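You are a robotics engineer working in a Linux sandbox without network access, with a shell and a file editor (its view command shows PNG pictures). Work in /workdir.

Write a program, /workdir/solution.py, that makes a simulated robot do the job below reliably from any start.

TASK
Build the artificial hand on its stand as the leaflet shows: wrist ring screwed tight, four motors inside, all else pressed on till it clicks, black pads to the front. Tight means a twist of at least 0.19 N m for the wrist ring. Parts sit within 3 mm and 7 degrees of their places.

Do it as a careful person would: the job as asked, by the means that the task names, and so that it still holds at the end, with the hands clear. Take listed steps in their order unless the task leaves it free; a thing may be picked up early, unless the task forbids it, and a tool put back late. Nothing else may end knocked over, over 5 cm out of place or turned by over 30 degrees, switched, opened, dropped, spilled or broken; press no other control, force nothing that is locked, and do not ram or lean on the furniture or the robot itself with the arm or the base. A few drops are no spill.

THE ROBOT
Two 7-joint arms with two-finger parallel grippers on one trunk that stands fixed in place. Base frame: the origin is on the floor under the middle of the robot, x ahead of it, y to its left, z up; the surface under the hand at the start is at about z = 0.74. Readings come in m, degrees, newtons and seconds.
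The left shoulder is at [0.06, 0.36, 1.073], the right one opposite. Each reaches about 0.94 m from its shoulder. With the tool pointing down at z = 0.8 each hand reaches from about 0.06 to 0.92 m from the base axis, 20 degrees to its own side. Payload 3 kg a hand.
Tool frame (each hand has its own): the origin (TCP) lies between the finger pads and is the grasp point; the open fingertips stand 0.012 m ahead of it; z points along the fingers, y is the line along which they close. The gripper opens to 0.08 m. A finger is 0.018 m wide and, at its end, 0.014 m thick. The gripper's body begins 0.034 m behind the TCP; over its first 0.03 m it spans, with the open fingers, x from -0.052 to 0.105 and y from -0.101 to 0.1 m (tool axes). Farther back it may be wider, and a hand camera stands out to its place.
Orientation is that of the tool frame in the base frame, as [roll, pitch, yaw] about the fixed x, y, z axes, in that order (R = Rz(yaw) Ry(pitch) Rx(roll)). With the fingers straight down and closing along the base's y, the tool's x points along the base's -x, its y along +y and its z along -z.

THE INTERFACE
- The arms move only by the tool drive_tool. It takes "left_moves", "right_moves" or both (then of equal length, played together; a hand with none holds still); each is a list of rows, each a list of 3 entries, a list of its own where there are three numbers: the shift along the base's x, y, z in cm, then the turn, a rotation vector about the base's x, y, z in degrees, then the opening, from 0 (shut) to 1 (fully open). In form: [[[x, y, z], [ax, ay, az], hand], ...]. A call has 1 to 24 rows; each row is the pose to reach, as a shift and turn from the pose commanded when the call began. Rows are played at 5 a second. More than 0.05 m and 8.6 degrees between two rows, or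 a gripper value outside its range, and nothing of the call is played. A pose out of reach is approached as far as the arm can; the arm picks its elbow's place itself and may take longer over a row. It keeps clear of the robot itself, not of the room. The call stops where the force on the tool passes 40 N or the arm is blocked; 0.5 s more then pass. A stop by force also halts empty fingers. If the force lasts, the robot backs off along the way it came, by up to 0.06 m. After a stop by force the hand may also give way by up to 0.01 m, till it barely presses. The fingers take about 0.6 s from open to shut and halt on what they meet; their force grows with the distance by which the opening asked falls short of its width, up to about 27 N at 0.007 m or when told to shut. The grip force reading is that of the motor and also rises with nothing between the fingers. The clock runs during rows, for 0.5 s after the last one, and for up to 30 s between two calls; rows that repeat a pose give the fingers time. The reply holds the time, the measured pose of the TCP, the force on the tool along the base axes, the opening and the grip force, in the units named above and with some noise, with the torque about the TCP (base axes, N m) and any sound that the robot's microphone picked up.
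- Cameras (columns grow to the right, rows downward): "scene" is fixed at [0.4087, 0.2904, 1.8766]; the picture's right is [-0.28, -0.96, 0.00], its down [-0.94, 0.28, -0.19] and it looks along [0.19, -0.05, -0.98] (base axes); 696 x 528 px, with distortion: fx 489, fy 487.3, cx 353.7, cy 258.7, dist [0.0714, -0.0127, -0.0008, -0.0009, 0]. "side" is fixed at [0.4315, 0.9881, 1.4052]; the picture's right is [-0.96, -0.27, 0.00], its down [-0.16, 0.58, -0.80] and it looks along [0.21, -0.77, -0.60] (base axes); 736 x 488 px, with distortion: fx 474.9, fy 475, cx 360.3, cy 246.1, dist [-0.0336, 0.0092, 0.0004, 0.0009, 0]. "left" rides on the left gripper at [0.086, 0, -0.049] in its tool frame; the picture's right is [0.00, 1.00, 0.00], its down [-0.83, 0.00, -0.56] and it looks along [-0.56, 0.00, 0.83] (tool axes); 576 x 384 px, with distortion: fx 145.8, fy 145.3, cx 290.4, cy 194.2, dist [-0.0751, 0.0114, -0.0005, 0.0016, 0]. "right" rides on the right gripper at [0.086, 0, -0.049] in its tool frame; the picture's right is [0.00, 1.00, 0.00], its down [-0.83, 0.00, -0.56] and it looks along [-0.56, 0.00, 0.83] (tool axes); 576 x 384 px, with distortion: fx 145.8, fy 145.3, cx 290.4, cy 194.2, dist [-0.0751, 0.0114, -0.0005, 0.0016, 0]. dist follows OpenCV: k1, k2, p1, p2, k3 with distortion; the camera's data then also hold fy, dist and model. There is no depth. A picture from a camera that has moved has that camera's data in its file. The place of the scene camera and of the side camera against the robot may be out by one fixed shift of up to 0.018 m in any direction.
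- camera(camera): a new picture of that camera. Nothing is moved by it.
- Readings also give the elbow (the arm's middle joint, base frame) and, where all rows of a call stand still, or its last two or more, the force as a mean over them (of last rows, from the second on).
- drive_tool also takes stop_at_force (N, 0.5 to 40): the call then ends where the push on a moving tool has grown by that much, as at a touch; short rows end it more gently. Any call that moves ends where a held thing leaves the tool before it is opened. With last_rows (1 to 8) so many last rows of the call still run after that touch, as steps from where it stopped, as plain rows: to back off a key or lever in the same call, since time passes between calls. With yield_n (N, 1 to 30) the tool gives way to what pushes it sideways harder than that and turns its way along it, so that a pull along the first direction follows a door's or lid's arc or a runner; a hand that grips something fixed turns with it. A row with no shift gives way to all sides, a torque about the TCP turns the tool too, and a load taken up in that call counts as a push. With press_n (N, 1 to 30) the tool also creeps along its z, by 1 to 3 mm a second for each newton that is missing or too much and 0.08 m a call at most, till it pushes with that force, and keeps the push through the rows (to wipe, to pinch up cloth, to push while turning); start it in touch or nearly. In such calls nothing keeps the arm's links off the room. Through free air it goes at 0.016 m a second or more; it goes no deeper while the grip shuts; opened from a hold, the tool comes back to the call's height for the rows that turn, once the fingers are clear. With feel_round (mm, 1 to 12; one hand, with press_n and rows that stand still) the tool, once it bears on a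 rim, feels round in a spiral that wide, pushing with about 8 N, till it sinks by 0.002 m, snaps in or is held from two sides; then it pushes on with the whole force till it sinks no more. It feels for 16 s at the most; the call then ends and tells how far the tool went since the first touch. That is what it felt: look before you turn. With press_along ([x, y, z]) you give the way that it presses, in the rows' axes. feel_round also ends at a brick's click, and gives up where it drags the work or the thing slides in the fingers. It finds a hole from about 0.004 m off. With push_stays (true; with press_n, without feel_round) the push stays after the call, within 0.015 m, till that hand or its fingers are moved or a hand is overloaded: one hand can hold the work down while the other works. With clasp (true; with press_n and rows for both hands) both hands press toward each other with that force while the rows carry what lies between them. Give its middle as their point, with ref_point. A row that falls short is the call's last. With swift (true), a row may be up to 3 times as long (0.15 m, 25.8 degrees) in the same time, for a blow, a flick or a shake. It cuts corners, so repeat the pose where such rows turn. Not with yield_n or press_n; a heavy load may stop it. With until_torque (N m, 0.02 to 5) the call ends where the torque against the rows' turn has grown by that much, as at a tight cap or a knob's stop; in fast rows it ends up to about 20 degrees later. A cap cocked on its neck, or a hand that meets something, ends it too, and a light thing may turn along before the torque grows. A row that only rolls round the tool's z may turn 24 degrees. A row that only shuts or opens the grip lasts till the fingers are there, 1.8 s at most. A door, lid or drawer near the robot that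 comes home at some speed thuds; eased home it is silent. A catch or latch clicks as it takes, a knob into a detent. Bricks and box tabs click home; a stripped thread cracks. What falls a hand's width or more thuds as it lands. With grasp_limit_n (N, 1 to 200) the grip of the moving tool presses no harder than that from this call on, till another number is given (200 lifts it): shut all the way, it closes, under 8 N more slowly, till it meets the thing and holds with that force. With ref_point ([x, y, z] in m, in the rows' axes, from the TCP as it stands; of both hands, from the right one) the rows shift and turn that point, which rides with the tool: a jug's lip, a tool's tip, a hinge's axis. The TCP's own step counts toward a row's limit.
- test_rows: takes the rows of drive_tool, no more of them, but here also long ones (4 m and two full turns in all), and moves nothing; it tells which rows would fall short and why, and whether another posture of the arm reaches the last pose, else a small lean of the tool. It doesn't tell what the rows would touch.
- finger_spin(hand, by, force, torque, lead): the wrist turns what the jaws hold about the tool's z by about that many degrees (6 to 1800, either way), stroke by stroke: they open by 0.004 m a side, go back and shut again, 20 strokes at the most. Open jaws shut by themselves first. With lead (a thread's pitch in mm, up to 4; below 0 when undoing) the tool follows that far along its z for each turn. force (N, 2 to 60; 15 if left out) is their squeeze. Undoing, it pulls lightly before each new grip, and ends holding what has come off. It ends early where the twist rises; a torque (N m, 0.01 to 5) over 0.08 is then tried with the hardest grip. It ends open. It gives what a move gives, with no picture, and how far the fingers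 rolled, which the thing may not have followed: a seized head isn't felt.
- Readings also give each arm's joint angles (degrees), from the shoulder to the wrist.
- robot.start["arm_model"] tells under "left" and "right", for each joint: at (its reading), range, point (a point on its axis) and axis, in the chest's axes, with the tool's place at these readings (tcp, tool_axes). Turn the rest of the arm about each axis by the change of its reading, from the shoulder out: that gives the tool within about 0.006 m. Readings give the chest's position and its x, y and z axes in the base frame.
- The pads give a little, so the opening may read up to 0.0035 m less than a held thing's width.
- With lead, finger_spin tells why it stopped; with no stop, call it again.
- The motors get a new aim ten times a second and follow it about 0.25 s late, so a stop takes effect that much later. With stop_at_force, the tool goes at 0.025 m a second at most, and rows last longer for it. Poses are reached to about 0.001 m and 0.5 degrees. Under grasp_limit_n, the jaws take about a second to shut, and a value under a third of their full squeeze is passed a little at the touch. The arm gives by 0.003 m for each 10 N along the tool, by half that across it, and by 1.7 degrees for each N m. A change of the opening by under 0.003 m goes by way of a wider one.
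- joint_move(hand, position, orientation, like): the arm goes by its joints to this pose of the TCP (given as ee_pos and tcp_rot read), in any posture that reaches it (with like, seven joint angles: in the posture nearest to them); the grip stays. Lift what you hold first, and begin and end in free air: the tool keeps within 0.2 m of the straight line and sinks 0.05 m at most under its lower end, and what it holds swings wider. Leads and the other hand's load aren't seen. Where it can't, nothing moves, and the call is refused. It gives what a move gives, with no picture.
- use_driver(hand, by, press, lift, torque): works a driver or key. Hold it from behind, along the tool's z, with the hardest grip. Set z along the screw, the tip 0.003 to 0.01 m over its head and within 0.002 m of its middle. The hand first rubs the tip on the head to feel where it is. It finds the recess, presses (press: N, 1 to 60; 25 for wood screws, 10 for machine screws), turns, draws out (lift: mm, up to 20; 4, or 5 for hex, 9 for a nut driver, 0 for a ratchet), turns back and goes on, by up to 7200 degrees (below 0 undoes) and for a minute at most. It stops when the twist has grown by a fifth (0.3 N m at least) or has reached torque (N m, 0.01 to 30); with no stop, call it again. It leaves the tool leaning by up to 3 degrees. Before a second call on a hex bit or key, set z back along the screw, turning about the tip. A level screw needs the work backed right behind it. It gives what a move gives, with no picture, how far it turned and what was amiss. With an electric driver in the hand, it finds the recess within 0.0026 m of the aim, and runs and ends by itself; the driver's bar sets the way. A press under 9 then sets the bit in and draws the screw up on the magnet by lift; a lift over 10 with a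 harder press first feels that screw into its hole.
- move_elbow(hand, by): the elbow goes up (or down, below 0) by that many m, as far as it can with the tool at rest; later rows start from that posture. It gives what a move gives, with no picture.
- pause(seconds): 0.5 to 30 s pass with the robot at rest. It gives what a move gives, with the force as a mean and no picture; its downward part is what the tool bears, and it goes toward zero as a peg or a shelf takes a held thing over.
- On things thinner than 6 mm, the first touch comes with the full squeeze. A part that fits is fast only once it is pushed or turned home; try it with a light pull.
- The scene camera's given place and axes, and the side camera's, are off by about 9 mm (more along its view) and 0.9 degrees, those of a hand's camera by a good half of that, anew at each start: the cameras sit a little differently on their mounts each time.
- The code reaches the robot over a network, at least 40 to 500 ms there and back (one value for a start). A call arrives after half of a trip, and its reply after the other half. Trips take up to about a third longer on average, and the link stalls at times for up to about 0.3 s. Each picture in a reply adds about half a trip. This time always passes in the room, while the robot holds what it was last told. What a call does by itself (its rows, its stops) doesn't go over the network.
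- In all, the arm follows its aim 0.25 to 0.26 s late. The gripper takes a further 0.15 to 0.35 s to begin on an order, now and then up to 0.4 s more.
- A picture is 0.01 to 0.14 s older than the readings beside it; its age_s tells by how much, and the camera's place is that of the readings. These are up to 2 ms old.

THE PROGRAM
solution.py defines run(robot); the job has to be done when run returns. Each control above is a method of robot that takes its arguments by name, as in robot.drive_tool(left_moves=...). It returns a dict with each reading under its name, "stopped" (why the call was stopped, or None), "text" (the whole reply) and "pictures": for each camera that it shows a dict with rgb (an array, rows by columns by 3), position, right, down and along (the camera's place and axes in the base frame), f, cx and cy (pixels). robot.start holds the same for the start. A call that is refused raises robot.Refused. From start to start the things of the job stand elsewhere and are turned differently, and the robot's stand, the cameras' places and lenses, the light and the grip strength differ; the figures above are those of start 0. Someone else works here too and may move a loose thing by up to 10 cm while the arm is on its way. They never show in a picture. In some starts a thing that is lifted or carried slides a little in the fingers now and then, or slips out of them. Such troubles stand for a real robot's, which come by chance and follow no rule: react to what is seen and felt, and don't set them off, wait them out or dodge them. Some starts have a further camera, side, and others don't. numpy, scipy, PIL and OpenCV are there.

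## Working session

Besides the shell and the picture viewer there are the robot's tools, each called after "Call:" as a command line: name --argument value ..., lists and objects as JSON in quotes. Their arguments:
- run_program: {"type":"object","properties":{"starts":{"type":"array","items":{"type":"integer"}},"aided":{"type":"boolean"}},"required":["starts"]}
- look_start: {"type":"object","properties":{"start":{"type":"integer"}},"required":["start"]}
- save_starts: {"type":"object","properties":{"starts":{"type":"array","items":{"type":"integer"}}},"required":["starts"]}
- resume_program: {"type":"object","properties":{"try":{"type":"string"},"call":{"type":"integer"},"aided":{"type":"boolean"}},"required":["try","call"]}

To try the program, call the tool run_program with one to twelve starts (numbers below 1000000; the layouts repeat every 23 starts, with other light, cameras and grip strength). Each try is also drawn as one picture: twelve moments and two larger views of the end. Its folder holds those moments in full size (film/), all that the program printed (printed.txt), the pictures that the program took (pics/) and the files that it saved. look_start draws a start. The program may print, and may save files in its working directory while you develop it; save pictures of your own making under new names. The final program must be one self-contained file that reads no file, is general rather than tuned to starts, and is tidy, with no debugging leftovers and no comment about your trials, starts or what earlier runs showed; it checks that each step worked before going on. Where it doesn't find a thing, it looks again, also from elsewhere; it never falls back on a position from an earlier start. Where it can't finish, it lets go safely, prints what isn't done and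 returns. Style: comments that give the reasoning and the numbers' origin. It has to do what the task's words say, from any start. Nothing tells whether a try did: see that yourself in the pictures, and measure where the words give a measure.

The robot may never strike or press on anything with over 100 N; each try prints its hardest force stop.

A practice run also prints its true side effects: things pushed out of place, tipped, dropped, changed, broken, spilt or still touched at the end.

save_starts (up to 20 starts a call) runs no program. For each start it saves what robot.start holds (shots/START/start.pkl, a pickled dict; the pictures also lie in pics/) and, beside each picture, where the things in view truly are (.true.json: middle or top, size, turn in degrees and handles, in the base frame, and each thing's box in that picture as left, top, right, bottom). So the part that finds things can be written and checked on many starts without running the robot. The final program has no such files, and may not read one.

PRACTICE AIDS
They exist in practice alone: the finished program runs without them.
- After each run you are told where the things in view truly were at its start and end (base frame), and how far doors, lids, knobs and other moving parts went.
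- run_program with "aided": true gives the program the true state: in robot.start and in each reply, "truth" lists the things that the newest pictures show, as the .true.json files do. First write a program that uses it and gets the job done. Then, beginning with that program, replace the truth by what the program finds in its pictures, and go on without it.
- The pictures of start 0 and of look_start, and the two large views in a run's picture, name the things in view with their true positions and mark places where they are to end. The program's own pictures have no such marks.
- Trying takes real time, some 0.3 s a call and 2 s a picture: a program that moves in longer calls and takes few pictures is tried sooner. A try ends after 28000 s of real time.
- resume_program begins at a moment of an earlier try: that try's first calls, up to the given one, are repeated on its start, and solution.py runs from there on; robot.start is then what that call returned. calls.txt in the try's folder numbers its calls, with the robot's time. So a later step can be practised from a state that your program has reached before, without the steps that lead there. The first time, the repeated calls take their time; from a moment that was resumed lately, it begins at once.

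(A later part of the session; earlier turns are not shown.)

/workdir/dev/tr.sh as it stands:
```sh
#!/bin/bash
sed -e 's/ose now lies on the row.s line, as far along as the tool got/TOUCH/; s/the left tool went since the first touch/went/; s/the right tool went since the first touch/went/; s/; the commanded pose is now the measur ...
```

Call:
run_program --starts '[26,31,34,35,37,39]' --aided true

```text
start 26: the program ran to its end; ended at 805 s after 370 calls; force stops 1, the hardest at 40 N; side effects: none; picture: runs/028_start26/film.png
truly, at the start (base frame, m): finger motor middle [0.766, 0.574, 0.759], turned -90.0 degrees; finger motor middle [0.766, 0.528, 0.759], turned -90.0 degrees; finger motor middle [0.765, 0.482, 0.759], turned -90.0 degrees; finger motor middle [0.714, 0.386, 0.757], turned 126.0 degrees; wrist ring middle [0.706, 0.317, 0.75], turned 99.0 degrees; hand palm middle [0.816, 0.223, 0.777], turned 152.0 degrees; knuckle bar middle [0.643, 0.134, 0.758], turned 51.0 degrees; finger link middle [0.631, 0.318, 0.765], turned -101.0 degrees; fingertip middle [0.703, -0.299, 0.762], turned -142.0 degrees; finger link middle [0.927, 0.318, 0.765], turned -105.0 degrees; fingertip middle [0.846, -0.113, 0.762], turned -39.0 degrees; finger link middle [0.77, 0.646, 0.75], turned -1.0 degrees; fingertip middle [0.634, 0.025, 0.762], turned -132.0 degrees; finger link middle [0.703, 0.528, 0.765], turned -122.0 degrees; fingertip middle [0.757, -0.184, 0.762], turned -67.0 degrees; thumb link middle [0.698, 0.653, 0.762], turned -124.0 degrees
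truly, at the end (base frame, m): finger motor middle [0.76, 0.15, 0.866], turned -133.0 degrees; finger motor middle [0.76, 0.192, 0.866], turned -164.0 degrees; finger motor middle [0.76, 0.129, 0.866], turned -114.0 degrees; finger motor middle [0.76, 0.171, 0.866], turned 149.0 degrees; wrist ring middle [0.76, 0.16, 0.786], turned -83.0 degrees; hand palm middle [0.768, 0.148, 0.834], turned -90.0 degrees; knuckle bar middle [0.758, 0.16, 0.89], turned -90.0 degrees; finger link middle [0.631, 0.318, 0.765], turned -101.0 degrees; fingertip middle [0.703, -0.299, 0.762], turned -142.0 degrees; finger link middle [0.859, 0.331, 0.765], turned -107.0 degrees; fingertip middle [0.846, -0.113, 0.762], turned -39.0 degrees; finger link middle [0.77, 0.646, 0.75], turned -1.0 degrees; fingertip middle [0.634, 0.025, 0.762], turned -132.0 degrees; finger link middle [0.703, 0.528, 0.765], turned -122.0 degrees; fingertip middle [0.757, -0.184, 0.762], turned -67.0 degrees; thumb link middle [0.698, 0.653, 0.762], turned -124.0 degrees
wrist ring: the battery slipped out
wrist ring: the thumb tip slipped out
palm: the palm slipped out
motor: stopped in row 7 (left hand): the force on the tool passed its limit at 40 N (the readings are from after the stop); the commanded pose is now the measured one
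motor: the motor slipped out
motor: the motor slipped out
motor: the finger link slipped out
battery: drive_tool was refused: row 1 steps farther than a row can; nothing moved
battery: the left arm fell short
battery: the left arm fell short
battery: the left arm fell short
battery: the left arm fell short
battery: the left arm fell short
battery: the left arm fell short
battery: the left arm fell short
battery: the left arm fell short
battery: the left arm fell short
battery: the left arm fell short
battery: the left arm fell short
Giving up: Trouble('the battery could not be fitted')
The hands could not be taken away: the left arm fell short
Not done: battery, thumb link, thumb tip, finger link, finger link, finger link, finger link, fingertip, fingertip, fingertip, fingertip
real s 677 cpu 115 robot s 804.9 calls 369 MB 683

start 31: the program ran to its end; ended at 1237 s after 585 calls; force stops 14, the hardest at 54 N; side effects: none; picture: runs/028_start31/film.png
truly, at the start (base frame, m): finger motor middle [0.721, 0.512, 0.759], turned -92.0 degrees; finger motor middle [0.719, 0.466, 0.759], turned -92.0 degrees; finger motor middle [0.717, 0.42, 0.759], turned -92.0 degrees; finger motor middle [0.715, 0.374, 0.759], turned -92.0 degrees; wrist ring middle [0.635, 0.278, 0.75], turned -96.0 degrees; hand palm middle [0.85, 0.407, 0.777], turned -103.0 degrees; knuckle bar middle [0.765, 0.038, 0.758], turned -132.0 degrees; finger link middle [0.72, 0.637, 0.765], turned 124.0 degrees; fingertip middle [0.814, -0.149, 0.762], turned -2.0 degrees; finger link middle [0.71, 0.689, 0.765], turned 11.0 degrees; fingertip middle [0.762, -0.054, 0.762], turned 96.0 degrees; finger link middle [0.705, 0.279, 0.765], turned 53.0 degrees; fingertip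 middle [0.54, 0.2, 0.762], turned -15.0 degrees; finger link middle [0.603, 0.2, 0.765], turned 168.0 degrees; fingertip middle [0.804, -0.231, 0.762], turned 14.0 degrees; thumb link middle [0.811, 0.175, 0.774], turned 19.0 degrees
truly, at the end (base frame, m): finger motor middle [0.76, 0.129, 0.866], turned -121.0 degrees; finger motor middle [0.76, 0.17, 0.866], turned -135.0 degrees; finger motor middle [0.76, 0.15, 0.866], turned -131.0 degrees; finger motor middle [0.76, 0.192, 0.866], turned -117.0 degrees; wrist ring middle [0.76, 0.16, 0.786], turned -24.0 degrees; hand palm middle [0.768, 0.148, 0.834], turned -90.0 degrees; knuckle bar middle [0.759, 0.16, 0.89], turned -90.0 degrees; finger link middle [0.759, 0.17, 0.92], turned -90.0 degrees; fingertip middle [0.757, 0.191, 0.954], turned -90.0 degrees; finger link middle [0.759, 0.15, 0.923], turned -90.0 degrees; fingertip middle [0.757, 0.17, 0.958], turned -90.0 degrees; finger link middle [0.759, 0.191, 0.916], turned -90.0 degrees; fingertip middle [0.757, 0.129, 0.958], turned -90.0 degrees; finger link middle [0.759, 0.128, 0.92], turned -90.0 degrees; fingertip middle [0.757, 0.15, 0.961], turned -91.0 degrees; thumb link middle [0.756, 0.096, 0.851], turned -90.0 degrees
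the readings are from after the stop); the commanded pose is now the measured one
A picture is left out: stopped in row 14 (left hand): the force on the tool passed its limit at 54 N (the readings are from after the stop); the commanded pose is now the measured one
A picture is left out: stopped in row 3 (left hand): the force on the tool passed its limit at 46 N (the readings are from after the stop); the commanded pose is now the measured one
A picture is left out: the left arm fell short
A picture is left out: stopped in row 2 (left hand): the force on the tool passed its limit at 49 N (the readings are from after the stop); the commanded pose is now the measured one
A picture is left out: stopped in row 3 (left hand): the force on the tool passed its limit at 54 N (the readings are from after the stop); the commanded pose is now the measured one
A picture is left out: stopped in row 2 (left hand): the force on the tool passed its limit at 45 N (the readings are from after the stop); the commanded pose is now the measured one
A picture is left out: stopped in row 3 (left hand): the force on the tool passed its limit at 46 N (the readings are from after the stop); the commanded pose is now the measured one
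A picture is left out: stopped in row 6 (left hand): the force on the tool passed its limit at 49 N (the readings are from after the stop); the commanded pose is now the measured one
A picture is left out: stopped in row 4 (left hand): the force on the tool passed its limit at 50 N (the readings are from after the stop); the commanded pose is now the measured one
A picture is left out: stopped in row 4 (left hand): the force on the tool passed its limit at 52 N (the readings are from after the stop); the commanded pose is now the measured one
A picture is left out: stopped in row 5 (left hand): the force on the tool passed its limit at 48 N (the readings are from after the stop); the commanded pose is now the measured one
A picture is left out: stopped in row 5 (left hand): the force on the tool passed its limit at 45 N (the readings are from after the stop); the commanded pose is now the measured one
A picture is left out: stopped in row 6 (left hand): the force on the tool passed its limit at 50 N (the readings are from after the stop); the commanded pose is now the measured one
motor: the motor slipped out
thumb tip: the thumb tip slipped out
fingertip: the fingertip slipped out
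The hand is built.
real s 1041 cpu 132 robot s 1237.1 calls 585 MB 663

start 34: the program ran to its end; ended at 3025 s after 377 calls; force stops 0; side effects: none; picture: runs/028_start34/film.png
truly, at the start (base frame, m): finger motor middle [0.683, 0.581, 0.757], turned -70.0 degrees; finger motor middle [0.855, 0.54, 0.759], turned -82.0 degrees; finger motor middle [0.861, 0.495, 0.759], turned -82.0 degrees; finger motor middle [0.772, 0.338, 0.757], turned 65.0 degrees; wrist ring middle [0.69, 0.269, 0.75], turned 20.0 degrees; hand palm middle [0.855, 0.296, 0.777], turned 7.0 degrees; knuckle bar middle [0.797, -0.097, 0.758], turned -71.0 degrees; finger link middle [0.772, 0.55, 0.765], turned -10.0 degrees; fingertip middle [0.806, 0.07, 0.762], turned -86.0 degrees; finger link middle [0.609, 0.294, 0.765], turned -106.0 degrees; fingertip middle [0.63, 0.144, 0.762], turned -160.0 degrees; finger link middle [0.834, 0.601, 0.777], turned -118.0 degrees; fingertip middle [0.78, -0.214, 0.762], turned 36.0 degrees; finger link middle [0.552, 0.043, 0.765], turned -154.0 degrees; fingertip middle [0.55, -0.177, 0.762], turned -130.0 degrees; thumb link middle [0.555, 0.477, 0.762], turned -172.0 degrees
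truly, at the end (base frame, m): finger motor middle [0.683, 0.581, 0.757], turned -70.0 degrees; finger motor middle [0.855, 0.54, 0.759], turned -82.0 degrees; finger motor middle [0.861, 0.495, 0.759], turned -82.0 degrees; finger motor middle [0.772, 0.338, 0.757], turned 65.0 degrees; wrist ring middle [0.69, 0.269, 0.75], turned 60.0 degrees; hand palm middle [0.855, 0.296, 0.777], turned 7.0 degrees; knuckle bar middle [0.797, -0.097, 0.758], turned -71.0 degrees; finger link middle [0.772, 0.55, 0.765], turned -10.0 degrees; fingertip middle [0.729, -0.011, 0.762], turned -75.0 degrees; finger link middle [0.609, 0.294, 0.765], turned -106.0 degrees; fingertip middle [0.63, 0.144, 0.762], turned -160.0 degrees; finger link middle [0.834, 0.601, 0.777], turned -118.0 degrees; fingertip middle [0.78, -0.214, 0.762], turned 36.0 degrees; finger link middle [0.552, 0.043, 0.765], turned -154.0 degrees; fingertip middle [0.55, -0.177, 0.762], turned -130.0 degrees; thumb link middle [0.555, 0.477, 0.762], turned -172.0 degrees
wrist ring: the wrist ring slipped out
wrist ring: the wrist ring did not screw home
wrist ring: the wrist ring did not screw home
wrist ring: the wrist ring did not screw home
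wrist ring: the wrist ring did not screw home
wrist ring: the wrist ring did not screw home
wrist ring: the wrist ring did not screw home
wrist ring: the wrist ring did not screw home
wrist ring: the wrist ring did not screw home
wrist ring: the wrist ring did not screw home
wrist ring: the wrist ring did not screw home
wrist ring: the wrist ring did not screw home
Giving up: Trouble('the wrist ring could not be fitted')
Not done: wrist ring, palm, motor, motor, motor, motor, knuckle bar, battery, thumb link, thumb tip, finger link, finger link, finger link, finger link, fingertip, fingertip, fingertip, fingertip
real s 2658 cpu 76 robot s 3024.8 calls 377 MB 695

start 35: the program ran to its end; ended at 600 s after 272 calls; force stops 0; side effects: none; picture: runs/028_start35/film.png
truly, at the start (base frame, m): finger motor middle [0.789, 0.611, 0.759], turned -87.0 degrees; finger motor middle [0.791, 0.565, 0.759], turned -87.0 degrees; finger motor middle [0.793, 0.519, 0.759], turned -87.0 degrees; finger motor middle [0.868, 0.355, 0.757], turned -44.0 degrees; wrist ring middle [0.714, 0.23, 0.75], turned -26.0 degrees; hand palm middle [0.85, 0.276, 0.777], turned 159.0 degrees; knuckle bar middle [0.757, -0.165, 0.758], turned -117.0 degrees; finger link middle [0.563, 0.28, 0.765], turned 41.0 degrees; fingertip middle [0.668, 0.118, 0.762], turned 21.0 degrees; finger link middle [0.553, 0.46, 0.765], turned -171.0 degrees; fingertip middle [0.574, 0.053, 0.762], turned 134.0 degrees; finger link middle [0.727, 0.293, 0.765], turned 116.0 degrees; fingertip middle [0.82, -0.326, 0.762], turned 119.0 degrees; finger link middle [0.566, 0.655, 0.765], turned -63.0 degrees; fingertip middle [0.618, 0.063, 0.762], turned 29.0 degrees; thumb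 link middle [0.616, 0.201, 0.762], turned 144.0 degrees
truly, at the end (base frame, m): finger motor middle [0.76, 0.171, 0.866], turned -131.0 degrees; finger motor middle [0.76, 0.129, 0.866], turned -122.0 degrees; finger motor middle [0.76, 0.15, 0.866], turned -124.0 degrees; finger motor middle [0.76, 0.192, 0.866], turned -115.0 degrees; wrist ring middle [0.76, 0.16, 0.786], turned -27.0 degrees; hand palm middle [0.768, 0.148, 0.834], turned -90.0 degrees; knuckle bar middle [0.907, 0.159, 0.758], turned -116.0 degrees; finger link middle [0.563, 0.28, 0.765], turned 41.0 degrees; fingertip middle [0.668, 0.118, 0.762], turned 21.0 degrees; finger link middle [0.553, 0.46, 0.765], turned -171.0 degrees; fingertip middle [0.574, 0.053, 0.762], turned 134.0 degrees; finger link middle [0.727, 0.293, 0.765], turned 116.0 degrees; fingertip middle [0.82, -0.326, 0.762], turned 119.0 degrees; finger link middle [0.566, 0.655, 0.765], turned -63.0 degrees; fingertip middle [0.618, 0.063, 0.762], turned 29.0 degrees; thumb link middle [0.616, 0.201, 0.762], turned 144.0 degrees
knuckle bar: the knuckle bar slipped out
knuckle bar: no way to grip it was found
knuckle bar: no way to grip it was found
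knuckle bar: no way to grip it was found
knuckle bar: no way to grip it was found
knuckle bar: no way to grip it was found
knuckle bar: no way to grip it was found
knuckle bar: no way to grip it was found
knuckle bar: no way to grip it was found
knuckle bar: no way to grip it was found
knuckle bar: no way to grip it was found
knuckle bar: no way to grip it was found
Giving up: Trouble('the knuckle bar could not be fitted')
Not done: knuckle bar, battery, thumb link, thumb tip, finger link, finger link, finger link, finger link, fingertip, fingertip, fingertip, fingertip
real s 536 cpu 107 robot s 600.3 calls 272 MB 461

start 37: the program ran to its end; ended at 1121 s after 431 calls; force stops 0; side effects: none; picture: runs/028_start37/film.png
truly, at the start (base frame, m): finger motor middle [0.741, 0.573, 0.757], turned 58.0 degrees; finger motor middle [0.835, 0.51, 0.759], turned -64.0 degrees; finger motor middle [0.856, 0.469, 0.759], turned -64.0 degrees; finger motor middle [0.876, 0.427, 0.759], turned -64.0 degrees; wrist ring middle [0.722, 0.274, 0.75], turned 153.0 degrees; hand palm middle [0.842, 0.158, 0.777], turned 158.0 degrees; knuckle bar middle [0.59, 0.045, 0.758], turned 12.0 degrees; finger link middle [0.549, 0.297, 0.765], turned -146.0 degrees; fingertip middle [0.672, 0.061, 0.762], turned -108.0 degrees; finger link middle [0.673, 0.131, 0.765], turned 71.0 degrees; fingertip middle [0.802, -0.103, 0.762], turned -107.0 degrees; finger link middle [0.635, 0.182, 0.765], turned -2.0 degrees; fingertip middle [0.542, -0.044, 0.762], turned 134.0 degrees; finger link middle [0.664, 0.628, 0.765], turned -14.0 degrees; fingertip middle [0.554, -0.143, 0.762], turned -80.0 degrees; thumb link middle [0.606, 0.127, 0.762], turned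 89.0 degrees
truly, at the end (base frame, m): finger motor middle [0.76, 0.078, 0.866], turned 23.0 degrees; finger motor middle [0.761, 0.1, 0.866], turned -125.0 degrees; finger motor middle [0.76, 0.121, 0.866], turned -130.0 degrees; finger motor middle [0.76, 0.141, 0.866], turned -135.0 degrees; wrist ring middle [0.76, 0.11, 0.786], turned -28.0 degrees; hand palm middle [0.768, 0.098, 0.834], turned -90.0 degrees; knuckle bar middle [0.72, -0.249, 0.752], turned 151.0 degrees; finger link middle [0.549, 0.297, 0.765], turned -146.0 degrees; fingertip middle [0.631, 0.066, 0.749], turned -120.0 degrees; finger link middle [0.673, 0.131, 0.765], turned 71.0 degrees; fingertip middle [0.802, -0.103, 0.762], turned -107.0 degrees; finger link middle [0.635, 0.182, 0.765], turned -2.0 degrees; fingertip middle [0.542, -0.044, 0.762], turned 134.0 degrees; finger link middle [0.664, 0.628, 0.765], turned -14.0 degrees; fingertip middle [0.554, -0.143, 0.762], turned -80.0 degrees; thumb link middle [0.606, 0.127, 0.762], turned 89.0 degrees
palm: the palm slipped out
motor: the motor slipped out
knuckle bar: the knuckle bar slipped out
knuckle bar: no way to grip it was found
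knuckle bar: no way to grip it was found
knuckle bar: no way to grip it was found
knuckle bar: no way to grip it was found
knuckle bar: no way to grip it was found
knuckle bar: no way to grip it was found
knuckle bar: no way to grip it was found
knuckle bar: no way to grip it was found
knuckle bar: no way to grip it was found
knuckle bar: no way to grip it was found
knuckle bar: no way to grip it was found
Giving up: Trouble('the knuckle bar could not be fitted')
Not done: knuckle bar, battery, thumb link, thumb tip, finger link, finger link, finger link, finger link, fingertip, fingertip, fingertip, fingertip
real s 816 cpu 128 robot s 1120.6 calls 431 MB 478

start 39: the program ran to its end; ended at 1710 s after 719 calls; force stops 0; side effects: none; picture: runs/028_start39/film.png
truly, at the start (base frame, m): finger motor middle [0.737, 0.567, 0.759], turned -67.0 degrees; finger motor middle [0.755, 0.524, 0.759], turned -67.0 degrees; finger motor middle [0.772, 0.482, 0.759], turned -67.0 degrees; finger motor middle [0.724, 0.333, 0.757], turned 105.0 degrees; wrist ring middle [0.671, 0.3, 0.75], turned 102.0 degrees; hand palm middle [0.676, 0.181, 0.777], turned 84.0 degrees; knuckle bar middle [0.809, -0.004, 0.758], turned 128.0 degrees; finger link middle [0.553, 0.5, 0.765], turned 118.0 degrees; fingertip middle [0.572, 0.005, 0.762], turned 144.0 degrees; finger link middle [0.885, 0.33, 0.765], turned -84.0 degrees; fingertip middle [0.752, 0.112, 0.774], turned 177.0 degrees; finger link middle [0.55, 0.143, 0.765], turned -52.0 degrees; fingertip middle [0.661, -0.001, 0.762], turned 90.0 degrees; finger link middle [0.833, 0.304, 0.765], turned 89.0 degrees; fingertip middle [0.689, -0.276, 0.749], turned 81.0 degrees; thumb link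 middle [0.781, 0.371, 0.762], turned 110.0 degrees
truly, at the end (base frame, m): finger motor middle [0.76, 0.149, 0.866], turned -112.0 degrees; finger motor middle [0.76, 0.192, 0.866], turned -104.0 degrees; finger motor middle [0.761, 0.128, 0.866], turned -90.0 degrees; finger motor middle [0.76, 0.171, 0.866], turned 74.0 degrees; wrist ring middle [0.76, 0.16, 0.786], turned 140.0 degrees; hand palm middle [0.768, 0.148, 0.834], turned -89.0 degrees; knuckle bar middle [0.653, 0.036, 0.756], turned 147.0 degrees; finger link middle [0.553, 0.5, 0.765], turned 118.0 degrees; fingertip middle [0.572, 0.005, 0.762], turned 144.0 degrees; finger link middle [0.885, 0.33, 0.765], turned -84.0 degrees; fingertip middle [0.67, 0.07, 0.762], turned -120.0 degrees; finger link middle [0.55, 0.143, 0.765], turned -52.0 degrees; fingertip middle [0.615, 0.011, 0.751], turned 64.0 degrees; finger link middle [0.833, 0.304, 0.765], turned 89.0 degrees; fingertip middle [0.689, -0.276, 0.749], turned 81.0 degrees; thumb link middle [0.781, 0.371, 0.762], turned 110.0 degrees
wrist ring: the palm slipped out
wrist ring: the knuckle bar slipped out
wrist ring: the wrist ring slipped out
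palm: the palm slipped out
motor: the motor slipped out
knuckle bar: the knuckle bar slipped out
knuckle bar: the knuckle bar is not where it was
knuckle bar: the knuckle bar is not where it was
knuckle bar: none is to be found
knuckle bar: none is to be found
knuckle bar: none is to be found
knuckle bar: none is to be found
knuckle bar: none is to be found
knuckle bar: none is to be found
knuckle bar: none is to be found
knuckle bar: none is to be found
knuckle bar: none is to be found
Giving up: Trouble('the knuckle bar could not be fitted')
Not done: knuckle bar, battery, thumb link, thumb tip, finger link, finger link, finger link, finger link, fingertip, fingertip, fingertip, fingertip
real s 1347 cpu 206 robot s 1710.2 calls 719 MB 563
```

```bash
cd /workdir; ls; ls runs | tail -20; cat tr.sh; wc -l src/*
```

```text
dev
pics
runs
shots
solution.py
src
src_v1
start0
v
026_start26
026_start29
026_start32
026_start36
026_start38
026_start40
026_start41
026_start46
027_start24
027_start26
027_start30
027_start38
027_start40
027_start46
028_start26
028_start31
028_start34
028_start35
028_start37
028_start39
    16 src/00_head.py
   112 src/10_geometry.py
   154 src/20_arm.py
   182 src/30_shapes.py
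   263 src/40_views.py
   143 src/45_kinds.py
   325 src/50_finding.py
   144 src/55_scene.py
   380 src/60_planning.py
   510 src/70_job.py
  2229 totalcat: tr.sh: No such file or directory
```

```bash
cd /workdir; cat src/70_job*
```

```text
# ------------------------------------------------------------------------------------------
# Looking and moving
# ------------------------------------------------------------------------------------------

# Tool poses (x, y, heading, tilt) from which the hand cameras see every place within reach from
# several sides: a near row and a far row looking away from the robot, and a row looking back.
SURVEY = {
    'right': [(0.60, -0.31, -20, 0), (0.60, -0.13, 20, 0), (0.60, 0.05, -20, 0), (0.70, 0.02, -85, -10),
              (0.74, -0.13, -25, 5), (0.74, -0.31, 25, 5),
              (0.76, -0.31, 100, -10), (0.79, -0.26, 160, -20), (0.79, -0.06, 190, -20)],
    'left': [(0.60, 0.62, 20, 0), (0.60, 0.44, -20, 0), (0.60, 0.26, 20, 0), (0.60, 0.10, -20, 0), (0.72, 0.03, 60, -5),
             (0.74, 0.13, 10, 5), (0.74, 0.28, -25, 5), (0.74, 0.44, 25, 5), (0.74, 0.62, -25, 5), (0.76, 0.62, -130, -15),
             (0.79, 0.44, -175, -20), (0.79, 0.26, -160, -20), (0.79, 0.08, -190, -20), (0.77, 0.22, -90, -5)]}
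SURVEY_HEIGHT = TABLE + 0.135  # the fingertips pass 48 mm over the tallest part


class Worker:
    """Moves the arms about, one at a time, and keeps the scene up to date."""

    def __init__(self, robot):
        self.link = Link(robot)
        self.arms = [Arm(self.link, side) for side in ('left', 'right')]
        self.cameras = {arm: Camera(arm) for arm in self.arms}
        self.scene = Scene()
        self.planner = Planner(self.scene, self.arms)
        self.out = list(self.arms)  # the arms that aren't parked
        self.move = None  # the move whose part is in the hand
        self.lost = []  # where parts were last known to be before they went missing
        self.aim = None  # the arm and the tool pose that are to blame if something goes wrong now

    def check(self, reply=None):
        """Raises Trouble if the part is no longer in the hand, or if a call was cut short."""
        move = self.move
        if move and move.arm.width < max(move.width - 6 * MM, move.width / 2):
            # The slip is felt most of a second late, in which the hand goes on by up to 0.12 m.
            way = (move.arm.pose - move.thing.pose)[:2, 3]
            self.lost.append(np.r_[move.arm.pose[:2, 3] - unit(way) * min(np.linalg.norm(way), 0.12), TABLE + 0.02])
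            self.move = self.aim = None
            raise Trouble(f'the {move.thing.kind.name} slipped out')
        if reply and reply['stopped']:
            raise Trouble(reply['stopped'])

    def travel(self, arm, goal):
        for other in list(self.out):
            if other is not arm or arm.stuck or arm.wound and not self.move:
                self.park(other)
        self.out, self.planner.working = [arm], arm
        self.follow(arm, goal, 2)
        if distance(arm.pose, goal) > 10 * MM or angle_between(arm.pose, goal) > 4:
            raise Trouble(f'the {arm.side} arm fell short')

    def follow(self, arm, goal, settle):
        load = self.move and carry(self.move.held, self.move.thing.shape.wire(5 * MM))
        self.check(arm.play(self.planner.room().route(arm, goal, load), settle))

    def park(self, arm):
        """High over the table's near corner, out of the other arm's way. There is room there to unwind the joints."""
        goal = tool_pose((0.58, np.sign(arm.shoulder[1]) * 0.52, TABLE + 0.3), 0, -20)
        self.follow(arm, goal, 0)
        if distance(arm.pose, goal) > 0.1:
            raise Trouble(f'the {arm.side} arm fell short')
        if arm.wound or arm.stuck:
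            self.check(self.link.call(
                'joint_move', hand=arm.side, like=np.degrees(arm.solve(goal[None])[0][0]).tolist(), position=goal[:3, 3].tolist(),
                orientation=Rotation.from_matrix(goal[:3, :3]).as_euler('xyz', degrees=True).tolist()))
        self.out.remove(arm)

    def pictures(self, viewpoints):
        views = []
        for arm, tool in viewpoints:
            arm.opening = WIDEST
            try:
                self.travel(arm, tool)
                views.append(self.cameras[arm].shoot())
            except Trouble as trouble:
                print(f'A picture is left out: {trouble}')
        return views

    def survey(self, aside=0):
        room, viewpoints = self.planner.room(), []
        for arm in self.arms[::-1]:
            tools = np.array([tool_pose((x, y + aside, SURVEY_HEIGHT), *turn) for x, y, *turn in SURVEY[arm.side]])
            tools[:, 2, 3] += np.maximum(room.lift(tools, np.vstack([BODY, finger_points(WIDEST)]), 12) + HEADROOM, 0)
            viewpoints += [(arm, tool) for tool in tools]
        return self.pictures(viewpoints)

    def look_at(self, point, count, back=0.1, height=0.08):
        return self.pictures(self.planner.viewpoints(point, count, back, height))

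    def notice(self, views):
        self.lost += [thing.middle for thing in self.scene.drop_moved(views)]

    def take_stock(self):
        """Finds the stand and all the parts, and takes a closer look at the stand."""
        cameras = list(self.cameras.values())
        for aside in (0, 0.04, -0.04):
            try:
                views = self.survey(aside)
                self.scene.take_stock(cameras, views)
            except Trouble as trouble:
                print(f'Looking again: {trouble}')
            if self.scene.of_kind('stand'):
                break
        else:
            raise Trouble('the stand was not found')
        self.notice(views)
        stand, = self.scene.of_kind('stand')
        close = self.look_at(stand.middle, 4, 0.14, 0.07)
        stand.views += close
        self.scene.face_stand(stand)
        self.scene.calibrate(cameras)
        self.notice(close)
        self.scene.search(close)  # from low down, what stands on its plate shows against the table
        self.find_lost()
        self.find_missing()
        return stand

    def find_lost(self):
        """Looks for missing parts near where they were lost."""
        while self.lost:
            spot = self.lost.pop()
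            for back in (0.1, 0.2):
                if self.scene.missing():
                    self.search(self.look_at(spot, 4, back, 0.13))
        self.inspect()

    def find_missing(self):
        """Looks for them everywhere."""
        for aside in (0.04, -0.04):
            if self.scene.missing():
                self.search(self.survey(aside))
        self.find_lost()

    def search(self, views):
        self.notice(views)
        self.scene.search(views)

    def inspect(self):
        """Whatever could be taken for something else, or be turned another way, is found anew from close by."""
        count = 0
        while len(doubtful := [thing for thing in self.scene.loose if thing.doubtful]) > count:
            count = len(doubtful)
            doubtful.sort(key=lambda thing: thing.middle[1])
            views = [view for thing in doubtful for view in self.look_at(thing.middle, 3, 0.09, 0.06)]
            self.scene.things = [thing for thing in self.scene.things if thing not in doubtful]
            self.scene.search(views + list({id(view): view for thing in doubtful for view in thing.views}.values()))
        for thing in self.scene.things:
            thing.doubtful = False


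# ------------------------------------------------------------------------------------------
# Handling the parts
# ------------------------------------------------------------------------------------------

TOUCH = 3  # N; the force reading is noisy by about half a newton
STRAIGHT_DOWN = [0, 0, -1]


class Builder(Worker):
    def pick(self, move):
        """Takes the part up, unless a close look shows it so far off that the move must be planned anew."""
        arm, thing, planned, skewed = move.arm, move.thing, move.pick, any(move.skew)
        entry = self.planner.entry(thing, planned, move.pick_opening)
        hover = max(thing.top + 0.024 - (planned @ entry)[2, 3], 0.025)  # the fingertips' corners reach 15 mm past the TCP
        self.aim, arm.opening = (arm, planned), move.pick_opening
        self.travel(arm, raised(planned @ entry, hover))
        self.confirm(thing, self.cameras[arm].shoot())
        if distance(planned, move.pick) > 3 * MM or angle_between(planned, move.pick) > 6:
            return False
        arm.go(raised(move.pick @ entry, hover - 0.008))
        if not arm.go(move.pick @ entry, 0.005, stop_at_force=TOUCH + 1)['stopped'] and entry is BACK:
            arm.go(move.pick, 0.005, stop_at_force=TOUCH + 1)
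        gripped = arm.pose[2, 3] < move.pick[2, 3] + 3 * MM
        x, _, z = (inverse(arm.pose) @ move.pick)[:3, 3]  # the arm's own error; along y the fingers centre the part
        if gripped:
            arm.set_fingers(0)
            if skewed:  # the part swings into line once its foot is off the table
                arm.go(raised(arm.pose, 8 * MM), 0.004)
            gripped = abs(arm.width - move.width) < (6 if skewed else 4) * MM
            if skewed and not gripped:
                arm.go(move.pick, 0.004, stop_at_force=TOUCH)
        if not gripped:
            arm.set_fingers(move.pick_opening)
            self.withdraw(arm, entry, hover)
            self.lose(thing)
            raise Trouble(f'the fingers did not close on the {thing.kind.name} as meant')
        move.held = move.gripped = shift(x, 0, z) @ move.held
        self.scene.things.remove(thing)
        self.move = move
        self.check(arm.go(raised(arm.pose, 0.026), 0.013))  # clear of a rack's pegs
        self.regard_held()
        return True

    def withdraw(self, arm, entry, rise):
        if entry is BACK:
            arm.go(arm.pose @ BACK, 0.015)
        arm.go(raised(arm.pose, rise), 0.015)

    def shove(self, shove):
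        arm, thing = shove.arm, shove.thing
        hover = max(thing.top + 0.03 - shove.start[2, 3], 0.03)
        self.aim, arm.opening = (arm, shove.start), 0
        self.travel(arm, raised(shove.start, hover))
        arm.go(shove.start, 0.005, stop_at_force=TOUCH)
        if arm.pose[2, 3] < shove.start[2, 3] + 3 * MM:
            arm.go(shove.end, 0.005, stop_at_force=2 * TOUCH)  # the parts weigh little: more means that it is stuck
            arm.go(shift(*0.008 * unit((shove.start - shove.end)[:3, 3])) @ arm.pose)
        arm.go(raised(arm.pose, hover), 0.02)
        self.planner.failures.append(self.aim)
        self.lose(thing)

    def lose(self, thing):
        if thing in self.scene.things:
            self.scene.things.remove(thing)
            self.lost.append(thing.middle)

    def confirm(self, thing, view):
        """Checks in a close picture that a part is still where it was, and corrects its pose."""
        item, = self.scene.evidence([view], thing)
        steps = itertools.product(*[np.arange(-12, 13, 3) * MM] * 2, [0], [0], [0], np.radians([-15, 0, 15]))
        poses = np.array([moved_about(thing.pose, thing.middle, np.array(step)) for step in steps])
        poses = np.r_[thing.pose[None], poses[np.argsort(-item.gain(thing.kind, poses, 2)[0])[:5]]]
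        pose, support = refit(item, thing.kind, poses, self.scene.others(thing), reaches=(4, 3, 2, 2),
                              spread=(3, 3, 0, 0, 0, 6))
        thing.pose = min(pose @ thing.kind.twins, key=lambda twin: angle_between(twin, thing.pose))
        self.notice([view])
        if support < 0.25 or thing not in self.scene.things:
            self.lose(thing)
            raise Trouble(f'the {thing.kind.name} is not where it was')

    def regard_held(self):
        """Finds how far the part has slid between the pads.

        One picture can't tell a slide down from one sideways, so it is taken to have followed its weight.
        """
        move = self.move
        item, = self.scene.evidence([self.cameras[move.arm].shoot()])
        self.check()
        tool = item.view.tool
        slides = np.array([0, -6, -3, 3, 6, 9, 12, 15, 18])[:, None] * MM * unit(tool[2, :3] * [-1, 0, -1])
        pose, _ = refit(item, move.thing.kind, tool @ frame(place=slides) @ move.gripped, self.scene.things,
                        axes=tool[:3, :3], spread=(0.3, 0.5, 0.7, 0.3, 0.3, 0.3), reaches=(3, 2, 2))
        move.thing.pose, move.held = pose, inverse(tool) @ pose

    def has_room(self, move):
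        """Whether the hand can still bring the part to its goal as it holds it now."""
        room = self.planner.room()
        costs, openings = room.rate(move.put[None], np.array([move.width]), np.array([move.span]))
        return np.isfinite(costs + room.reach_costs(move.arm, move.put[None]))[0]

    def let_go(self, rise):
        """Opens, rises clear and enters the part in the scene at its goal."""
        move, self.move = self.move, None
        move.thing.pose, move.thing.views = move.goal, []
        self.scene.things.append(move.thing)
        move.arm.set_fingers(move.put_opening)
        self.withdraw(move.arm, self.planner.entry(move.thing, move.put, move.put_opening), rise)

    def set_down(self):
        move = self.move
        arm = move.arm
        self.planner.shunned.append(move.goal[:3, 3])
        self.travel(arm, raised(move.put, 0.025))
        self.regard_held()
        arm.go(raised(move.put, 0.012))
        arm.go(raised(move.put, -6 * MM), 0.003, stop_at_force=TOUCH - 1)
        self.check()
        arm.go(raised(arm.pose, max(arm.push - 1, 0) * 0.3 * MM))  # the arm gives 0.3 mm for each newton
        self.let_go(max(move.thing.shape.radius, 0.03))
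        self.planner.shunned.pop()
        move.thing.cleared = move.cost < NO_WAY_ON
        if lay_flat(move.thing.kind, move.goal)[1] > 1 or any(move.skew):  # it may have dropped anyhow
            self.lose(move.thing)

    def lower_onto(self, step):
        """Brings the part over its place and down till it touches. Returns the tool's pose once it is home."""
        move = self.move
        arm, planned = move.arm, move.goal @ inverse(move.gripped)
        self.aim = arm, planned
        self.travel(arm, raised(move.put, step.depth + 0.011))
        self.regard_held()
        if (distance(move.put, planned) > 3 * MM or angle_between(move.put, planned) > 4) and not self.has_room(move):
            raise Trouble(f'the {step.kind.name} has shifted too far in the fingers')
        home = move.put
        self.check(arm.go(raised(home, step.depth + 0.004)))
        arm.go(raised(home, -1 * MM), 0.004, stop_at_force=TOUCH)
        self.check()
        return home

    def press(self, force, **options):
        self.move.arm.stay(4, press_n=force, press_along=STRAIGHT_DOWN, **options)
        self.check()

    def back_off(self, step, home):
        arm = self.move.arm
        self.check(arm.go(raised(arm.pose, home[2, 3] + step.depth + 0.008 - arm.pose[2, 3]), 0.008))

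    def press_on(self, step):
        """Puts the part in the hand into its place; all but the motors click in there, at about 8 N."""
        arm, latches = self.move.arm, step.kind.name != 'motor'
        for _ in range(2):
            self.link.sound = None
            home = self.lower_onto(step)
            if arm.pose[2, 3] > home[2, 3] + 4 * MM:
                self.press(5, feel_round=4)
            if arm.pose[2, 3] < home[2, 3] + 5 * MM and np.linalg.norm((arm.pose - home)[:2, 3]) < 6 * MM:
                for force in (10, 16, 22) if latches else (4,):
                    if self.link.sound != 'snap':
                        self.press(force)
                if self.link.sound == 'snap' if latches else abs(arm.pose[2, 3] - home[2, 3]) < 4 * MM:
                    return self.let_go(0.03)
            self.back_off(step, home)
        raise Trouble(f'the {step.kind.name} did not go home')

    def screw_on(self, step):
        """Sets the ring on the thread, which begins 15 mm above its place, and spins it tight."""
        move = self.move
        arm = move.arm
        home = self.lower_onto(step)
        for options in ({}, {'feel_round': 3}):
            if arm.pose[2, 3] > home[2, 3] + 10 * MM:
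                self.press(4, **options)
        if arm.pose[2, 3] < home[2, 3] + 17 * MM:
            tight = 'twist' in self.spin(1, 0.3)  # a good margin over the 0.19 N m that is asked for
            if tight and self.ring_gap() < 2.5 * MM:
                move.put_opening = 0.07
                return self.let_go(0.05)
            self.spin(-1, 0.6)  # it is cocked, or beside the thread: off with it
            arm.set_fingers(0)
        self.back_off(step, home)
        raise Trouble('the wrist ring did not screw home')

    def spin(self, way, torque):
        """Turns the ring along its thread of 2 mm pitch. Returns why it stopped."""
        for _ in range(3):  # a call makes three turns, and the thread takes three or four
            stop = self.link.call('finger_spin', hand=self.move.arm.side, by=way * 1500, lead=way * 2, torque=torque, force=15)['stopped']
            if stop:
                return stop
        return ''

    def ring_gap(self):
        """How far above its place a picture shows the ring."""
        move = self.move
        item, = self.scene.evidence([self.cameras[move.arm].shoot()])
        poses = np.array([raised(move.goal, height * MM) for height in range(0, 16, 3)])
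        return (refit(item, move.thing.kind, poses, [], spread=(0.3, 0.3, 2, 0.3, 0.3, 0))[0] - move.goal)[2, 3]

    def put_aside(self, place):
        """After trouble: sets the part in the hand down on a free spot."""
        move = self.move
        picks = np.full((len(self.arms), 1, len(move.thing.kind.grips.costs)), np.inf)
        picks[self.arms.index(move.arm), 0, move.grip] = 0
        move.thing.pose = move.arm.pose @ move.held
        other = self.planner.staging(move.thing, place, self.scene.things, picks=(picks, np.zeros(picks.shape[1:])))
        if other is None:
            raise Trouble(f'there is no place to set the {move.thing.kind.name} down')
        move.goal, move.put_opening, move.cost = other.goal, other.put_opening, other.cost
        self.set_down()


class Job(Builder):
    def __init__(self, robot):
        super().__init__(robot)
        self.steps, self.done = leaflet_steps(range(4)), 0
        self.origin = None  # the palm's frame on the stand
        self.shoves = 0  # made in this step

    def run(self):
        stand = self.take_stock()
        self.origin = stand.pose @ PALM_ON_STAND
        # Far fingers first: the hand leans towards its shoulder, over the places that are still free.
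        shoulder = min((arm.shoulder for arm in self.arms), key=lambda point: np.linalg.norm(point - stand.middle))
        self.steps = leaflet_steps(range(4)[::-1 if (stand.middle - shoulder) @ stand.pose[:3, 0] > 0 else 1])
        for step in self.steps:
            self.carry_out(step)
            self.done += 1

    def carry_out(self, step):
        """Works at a step till it is done. After trouble it clears the hand, looks again and plans anew."""
        place, troubles, searches = self.origin @ step.place, 0, 0
        self.planner.failures, self.shoves = [], 0
        for _ in range(60):
            self.aim = None
            try:
                if self.move:
                    self.put_aside(place)
                self.find_lost()
                if not self.candidates(step) and searches < 2:
                    searches += 1
                    self.find_missing()
                    if not self.candidates(step):  # it may have dropped onto its place; the look before the grip will tell
                        self.scene.things.append(Thing(step.kind, raised(place, 2 * MM)))
                move, final = self.next_move(step, place)
                if isinstance(move, Shove):
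                    self.shoves += 1
                    self.shove(move)
                elif self.pick(move):
                    if final:
                        (self.screw_on if step.kind.name == 'wrist ring' else self.press_on)(step)
                        move.thing.built = True
                        return
                    self.set_down()
            except Trouble as trouble:
                print(f'{step.kind.name}: {trouble}')
                self.planner.failures += [self.aim] * bool(self.aim)
                troubles += 1
                if troubles == 12:
                    break
        raise Trouble(f'the {step.kind.name} could not be fitted')

    def candidates(self, step):
        return [thing for thing in self.scene.loose if thing.kind is step.kind]

    def outlook(self, thing):
        """A part's place, and the things that will stand about when its turn comes; of like parts, the last one's."""
        if thing.kind is self.steps[self.done].kind:
            return self.origin @ self.steps[self.done].place, self.scene.others(thing)
        last = max(k for k, step in enumerate(self.steps) if step.kind is thing.kind)
        coming = [Thing(step.kind, self.origin @ step.place) for step in self.steps[self.done:last]]
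        return self.origin @ self.steps[last].place, coming + [other for other in self.scene.things if other not in self.scene.loose]

    def in_the_way(self, thing):
        """Whether a part must be moved now: the spinning fingers would hit it, or the built hand will shut it in."""
        if self.done == 0:
            points = carry(inverse(self.origin) @ thing.pose, thing.kind.skin[0])
            if ((np.linalg.norm(points[:, :2], axis=1) < 0.062) & (points[:, 2] > -0.03)).any():
                return True
        if not thing.cleared:
            picks = self.planner.picks(thing, Room(self.scene.floor, self.outlook(thing)[1]))[0]
            thing.cleared = (picks.min(1) + thing.kind.grips.costs).min() < 5
        return not thing.cleared

    def next_move(self, step, place):
        """The move to make next, and whether it ends in the step's place."""
        for thing in sorted(self.scene.loose, key=lambda thing: -thing.top):
            if thing.kind is not step.kind and self.in_the_way(thing):
                move = self.staging(thing) or self.unblocking([thing]) or self.skewed_staging(thing) or self.shoving(thing)
                if move:
                    return move, False
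                thing.cleared = True
        things = self.candidates(step)
        if not things:
            raise Trouble('none is to be found')
        move = cheapest(self.planner.direct(thing, place) for thing in things)
        if move:
            return move, True
        move = (cheapest(map(self.staging, things), NO_WAY_ON) or self.unblocking(things, place)
                or cheapest(map(self.skewed_staging, things), NO_WAY_ON) or cheapest(map(self.shoving, things)))
        if move is None:
            for thing in things:  # it may have been seen wrongly
                self.lose(thing)
            raise Trouble('no way to grip it was found')
        return move, False

    def shoving(self, thing):
        return self.planner.shove(thing, self.outlook(thing)[0]) if self.shoves < 8 else None

    def staging(self, thing, avoided=()):
        return self.planner.staging(thing, *self.outlook(thing), avoided)

    def skewed_staging(self, thing, avoided=()):
        return self.planner.skewed_staging(thing, *self.outlook(thing), avoided)

    def unblocking(self, things, place=None):
        """A move of a neighbour that keeps the hand from some like parts, or from their place."""
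        def freedom(*gone):
            """Of the two, fetching and fitting, how many are possible once some neighbours are gone."""
            fetched = any(np.isfinite(self.planner.picks(thing, self.planner.room(thing, *gone))[0].min()) for thing in things)
            fitted = place is None or np.isfinite(self.planner.fits(things[0].kind, place, self.planner.room(*things, *gone))[0].min())
            return int(fetched) + int(fitted)

        def gap(other):
            return min(np.linalg.norm((other.middle - point)[:2]) for point in points)

        points = [thing.middle for thing in things] + ([] if place is None else [place[:3, 3]])
        near = [other for other in self.scene.loose if other not in things and gap(other) < NEIGHBOURHOOD]
        if freedom(*near) > freedom():
            for other in sorted(near, key=lambda other: (-freedom(other), gap(other))):
                move = self.staging(other, points) or self.skewed_staging(other, points)
                if move:
                    return move
        return None

    def finish(self):
        """Puts down whatever is still in the hand, and takes both hands away."""
        try:
            if self.move:
                self.put_aside(self.origin)
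        except Trouble as trouble:
            print(f'Letting go where the part is: {trouble}')
        try:
            if self.move:
                arm = self.move.arm
                arm.go(raised(arm.pose, TABLE + 0.015 - arm.pose[2, 3]), 0.005, stop_at_force=TOUCH)
                self.let_go(0.05)
            for arm in list(self.out):
                self.park(arm)
        except Trouble as trouble:
            print(f'The hands could not be taken away: {trouble}')


def run(robot):
    job = Job(robot)
    try:
        job.run()
    except Exception as trouble:  # whatever it was, the hands must still let go and clear the table
        print(f'Giving up: {trouble!r}')
    job.finish()
    left = [step.kind.name for step in job.steps[job.done:]]
    print('Not done: ' + ', '.join(left) if left else 'The hand is built.')
```

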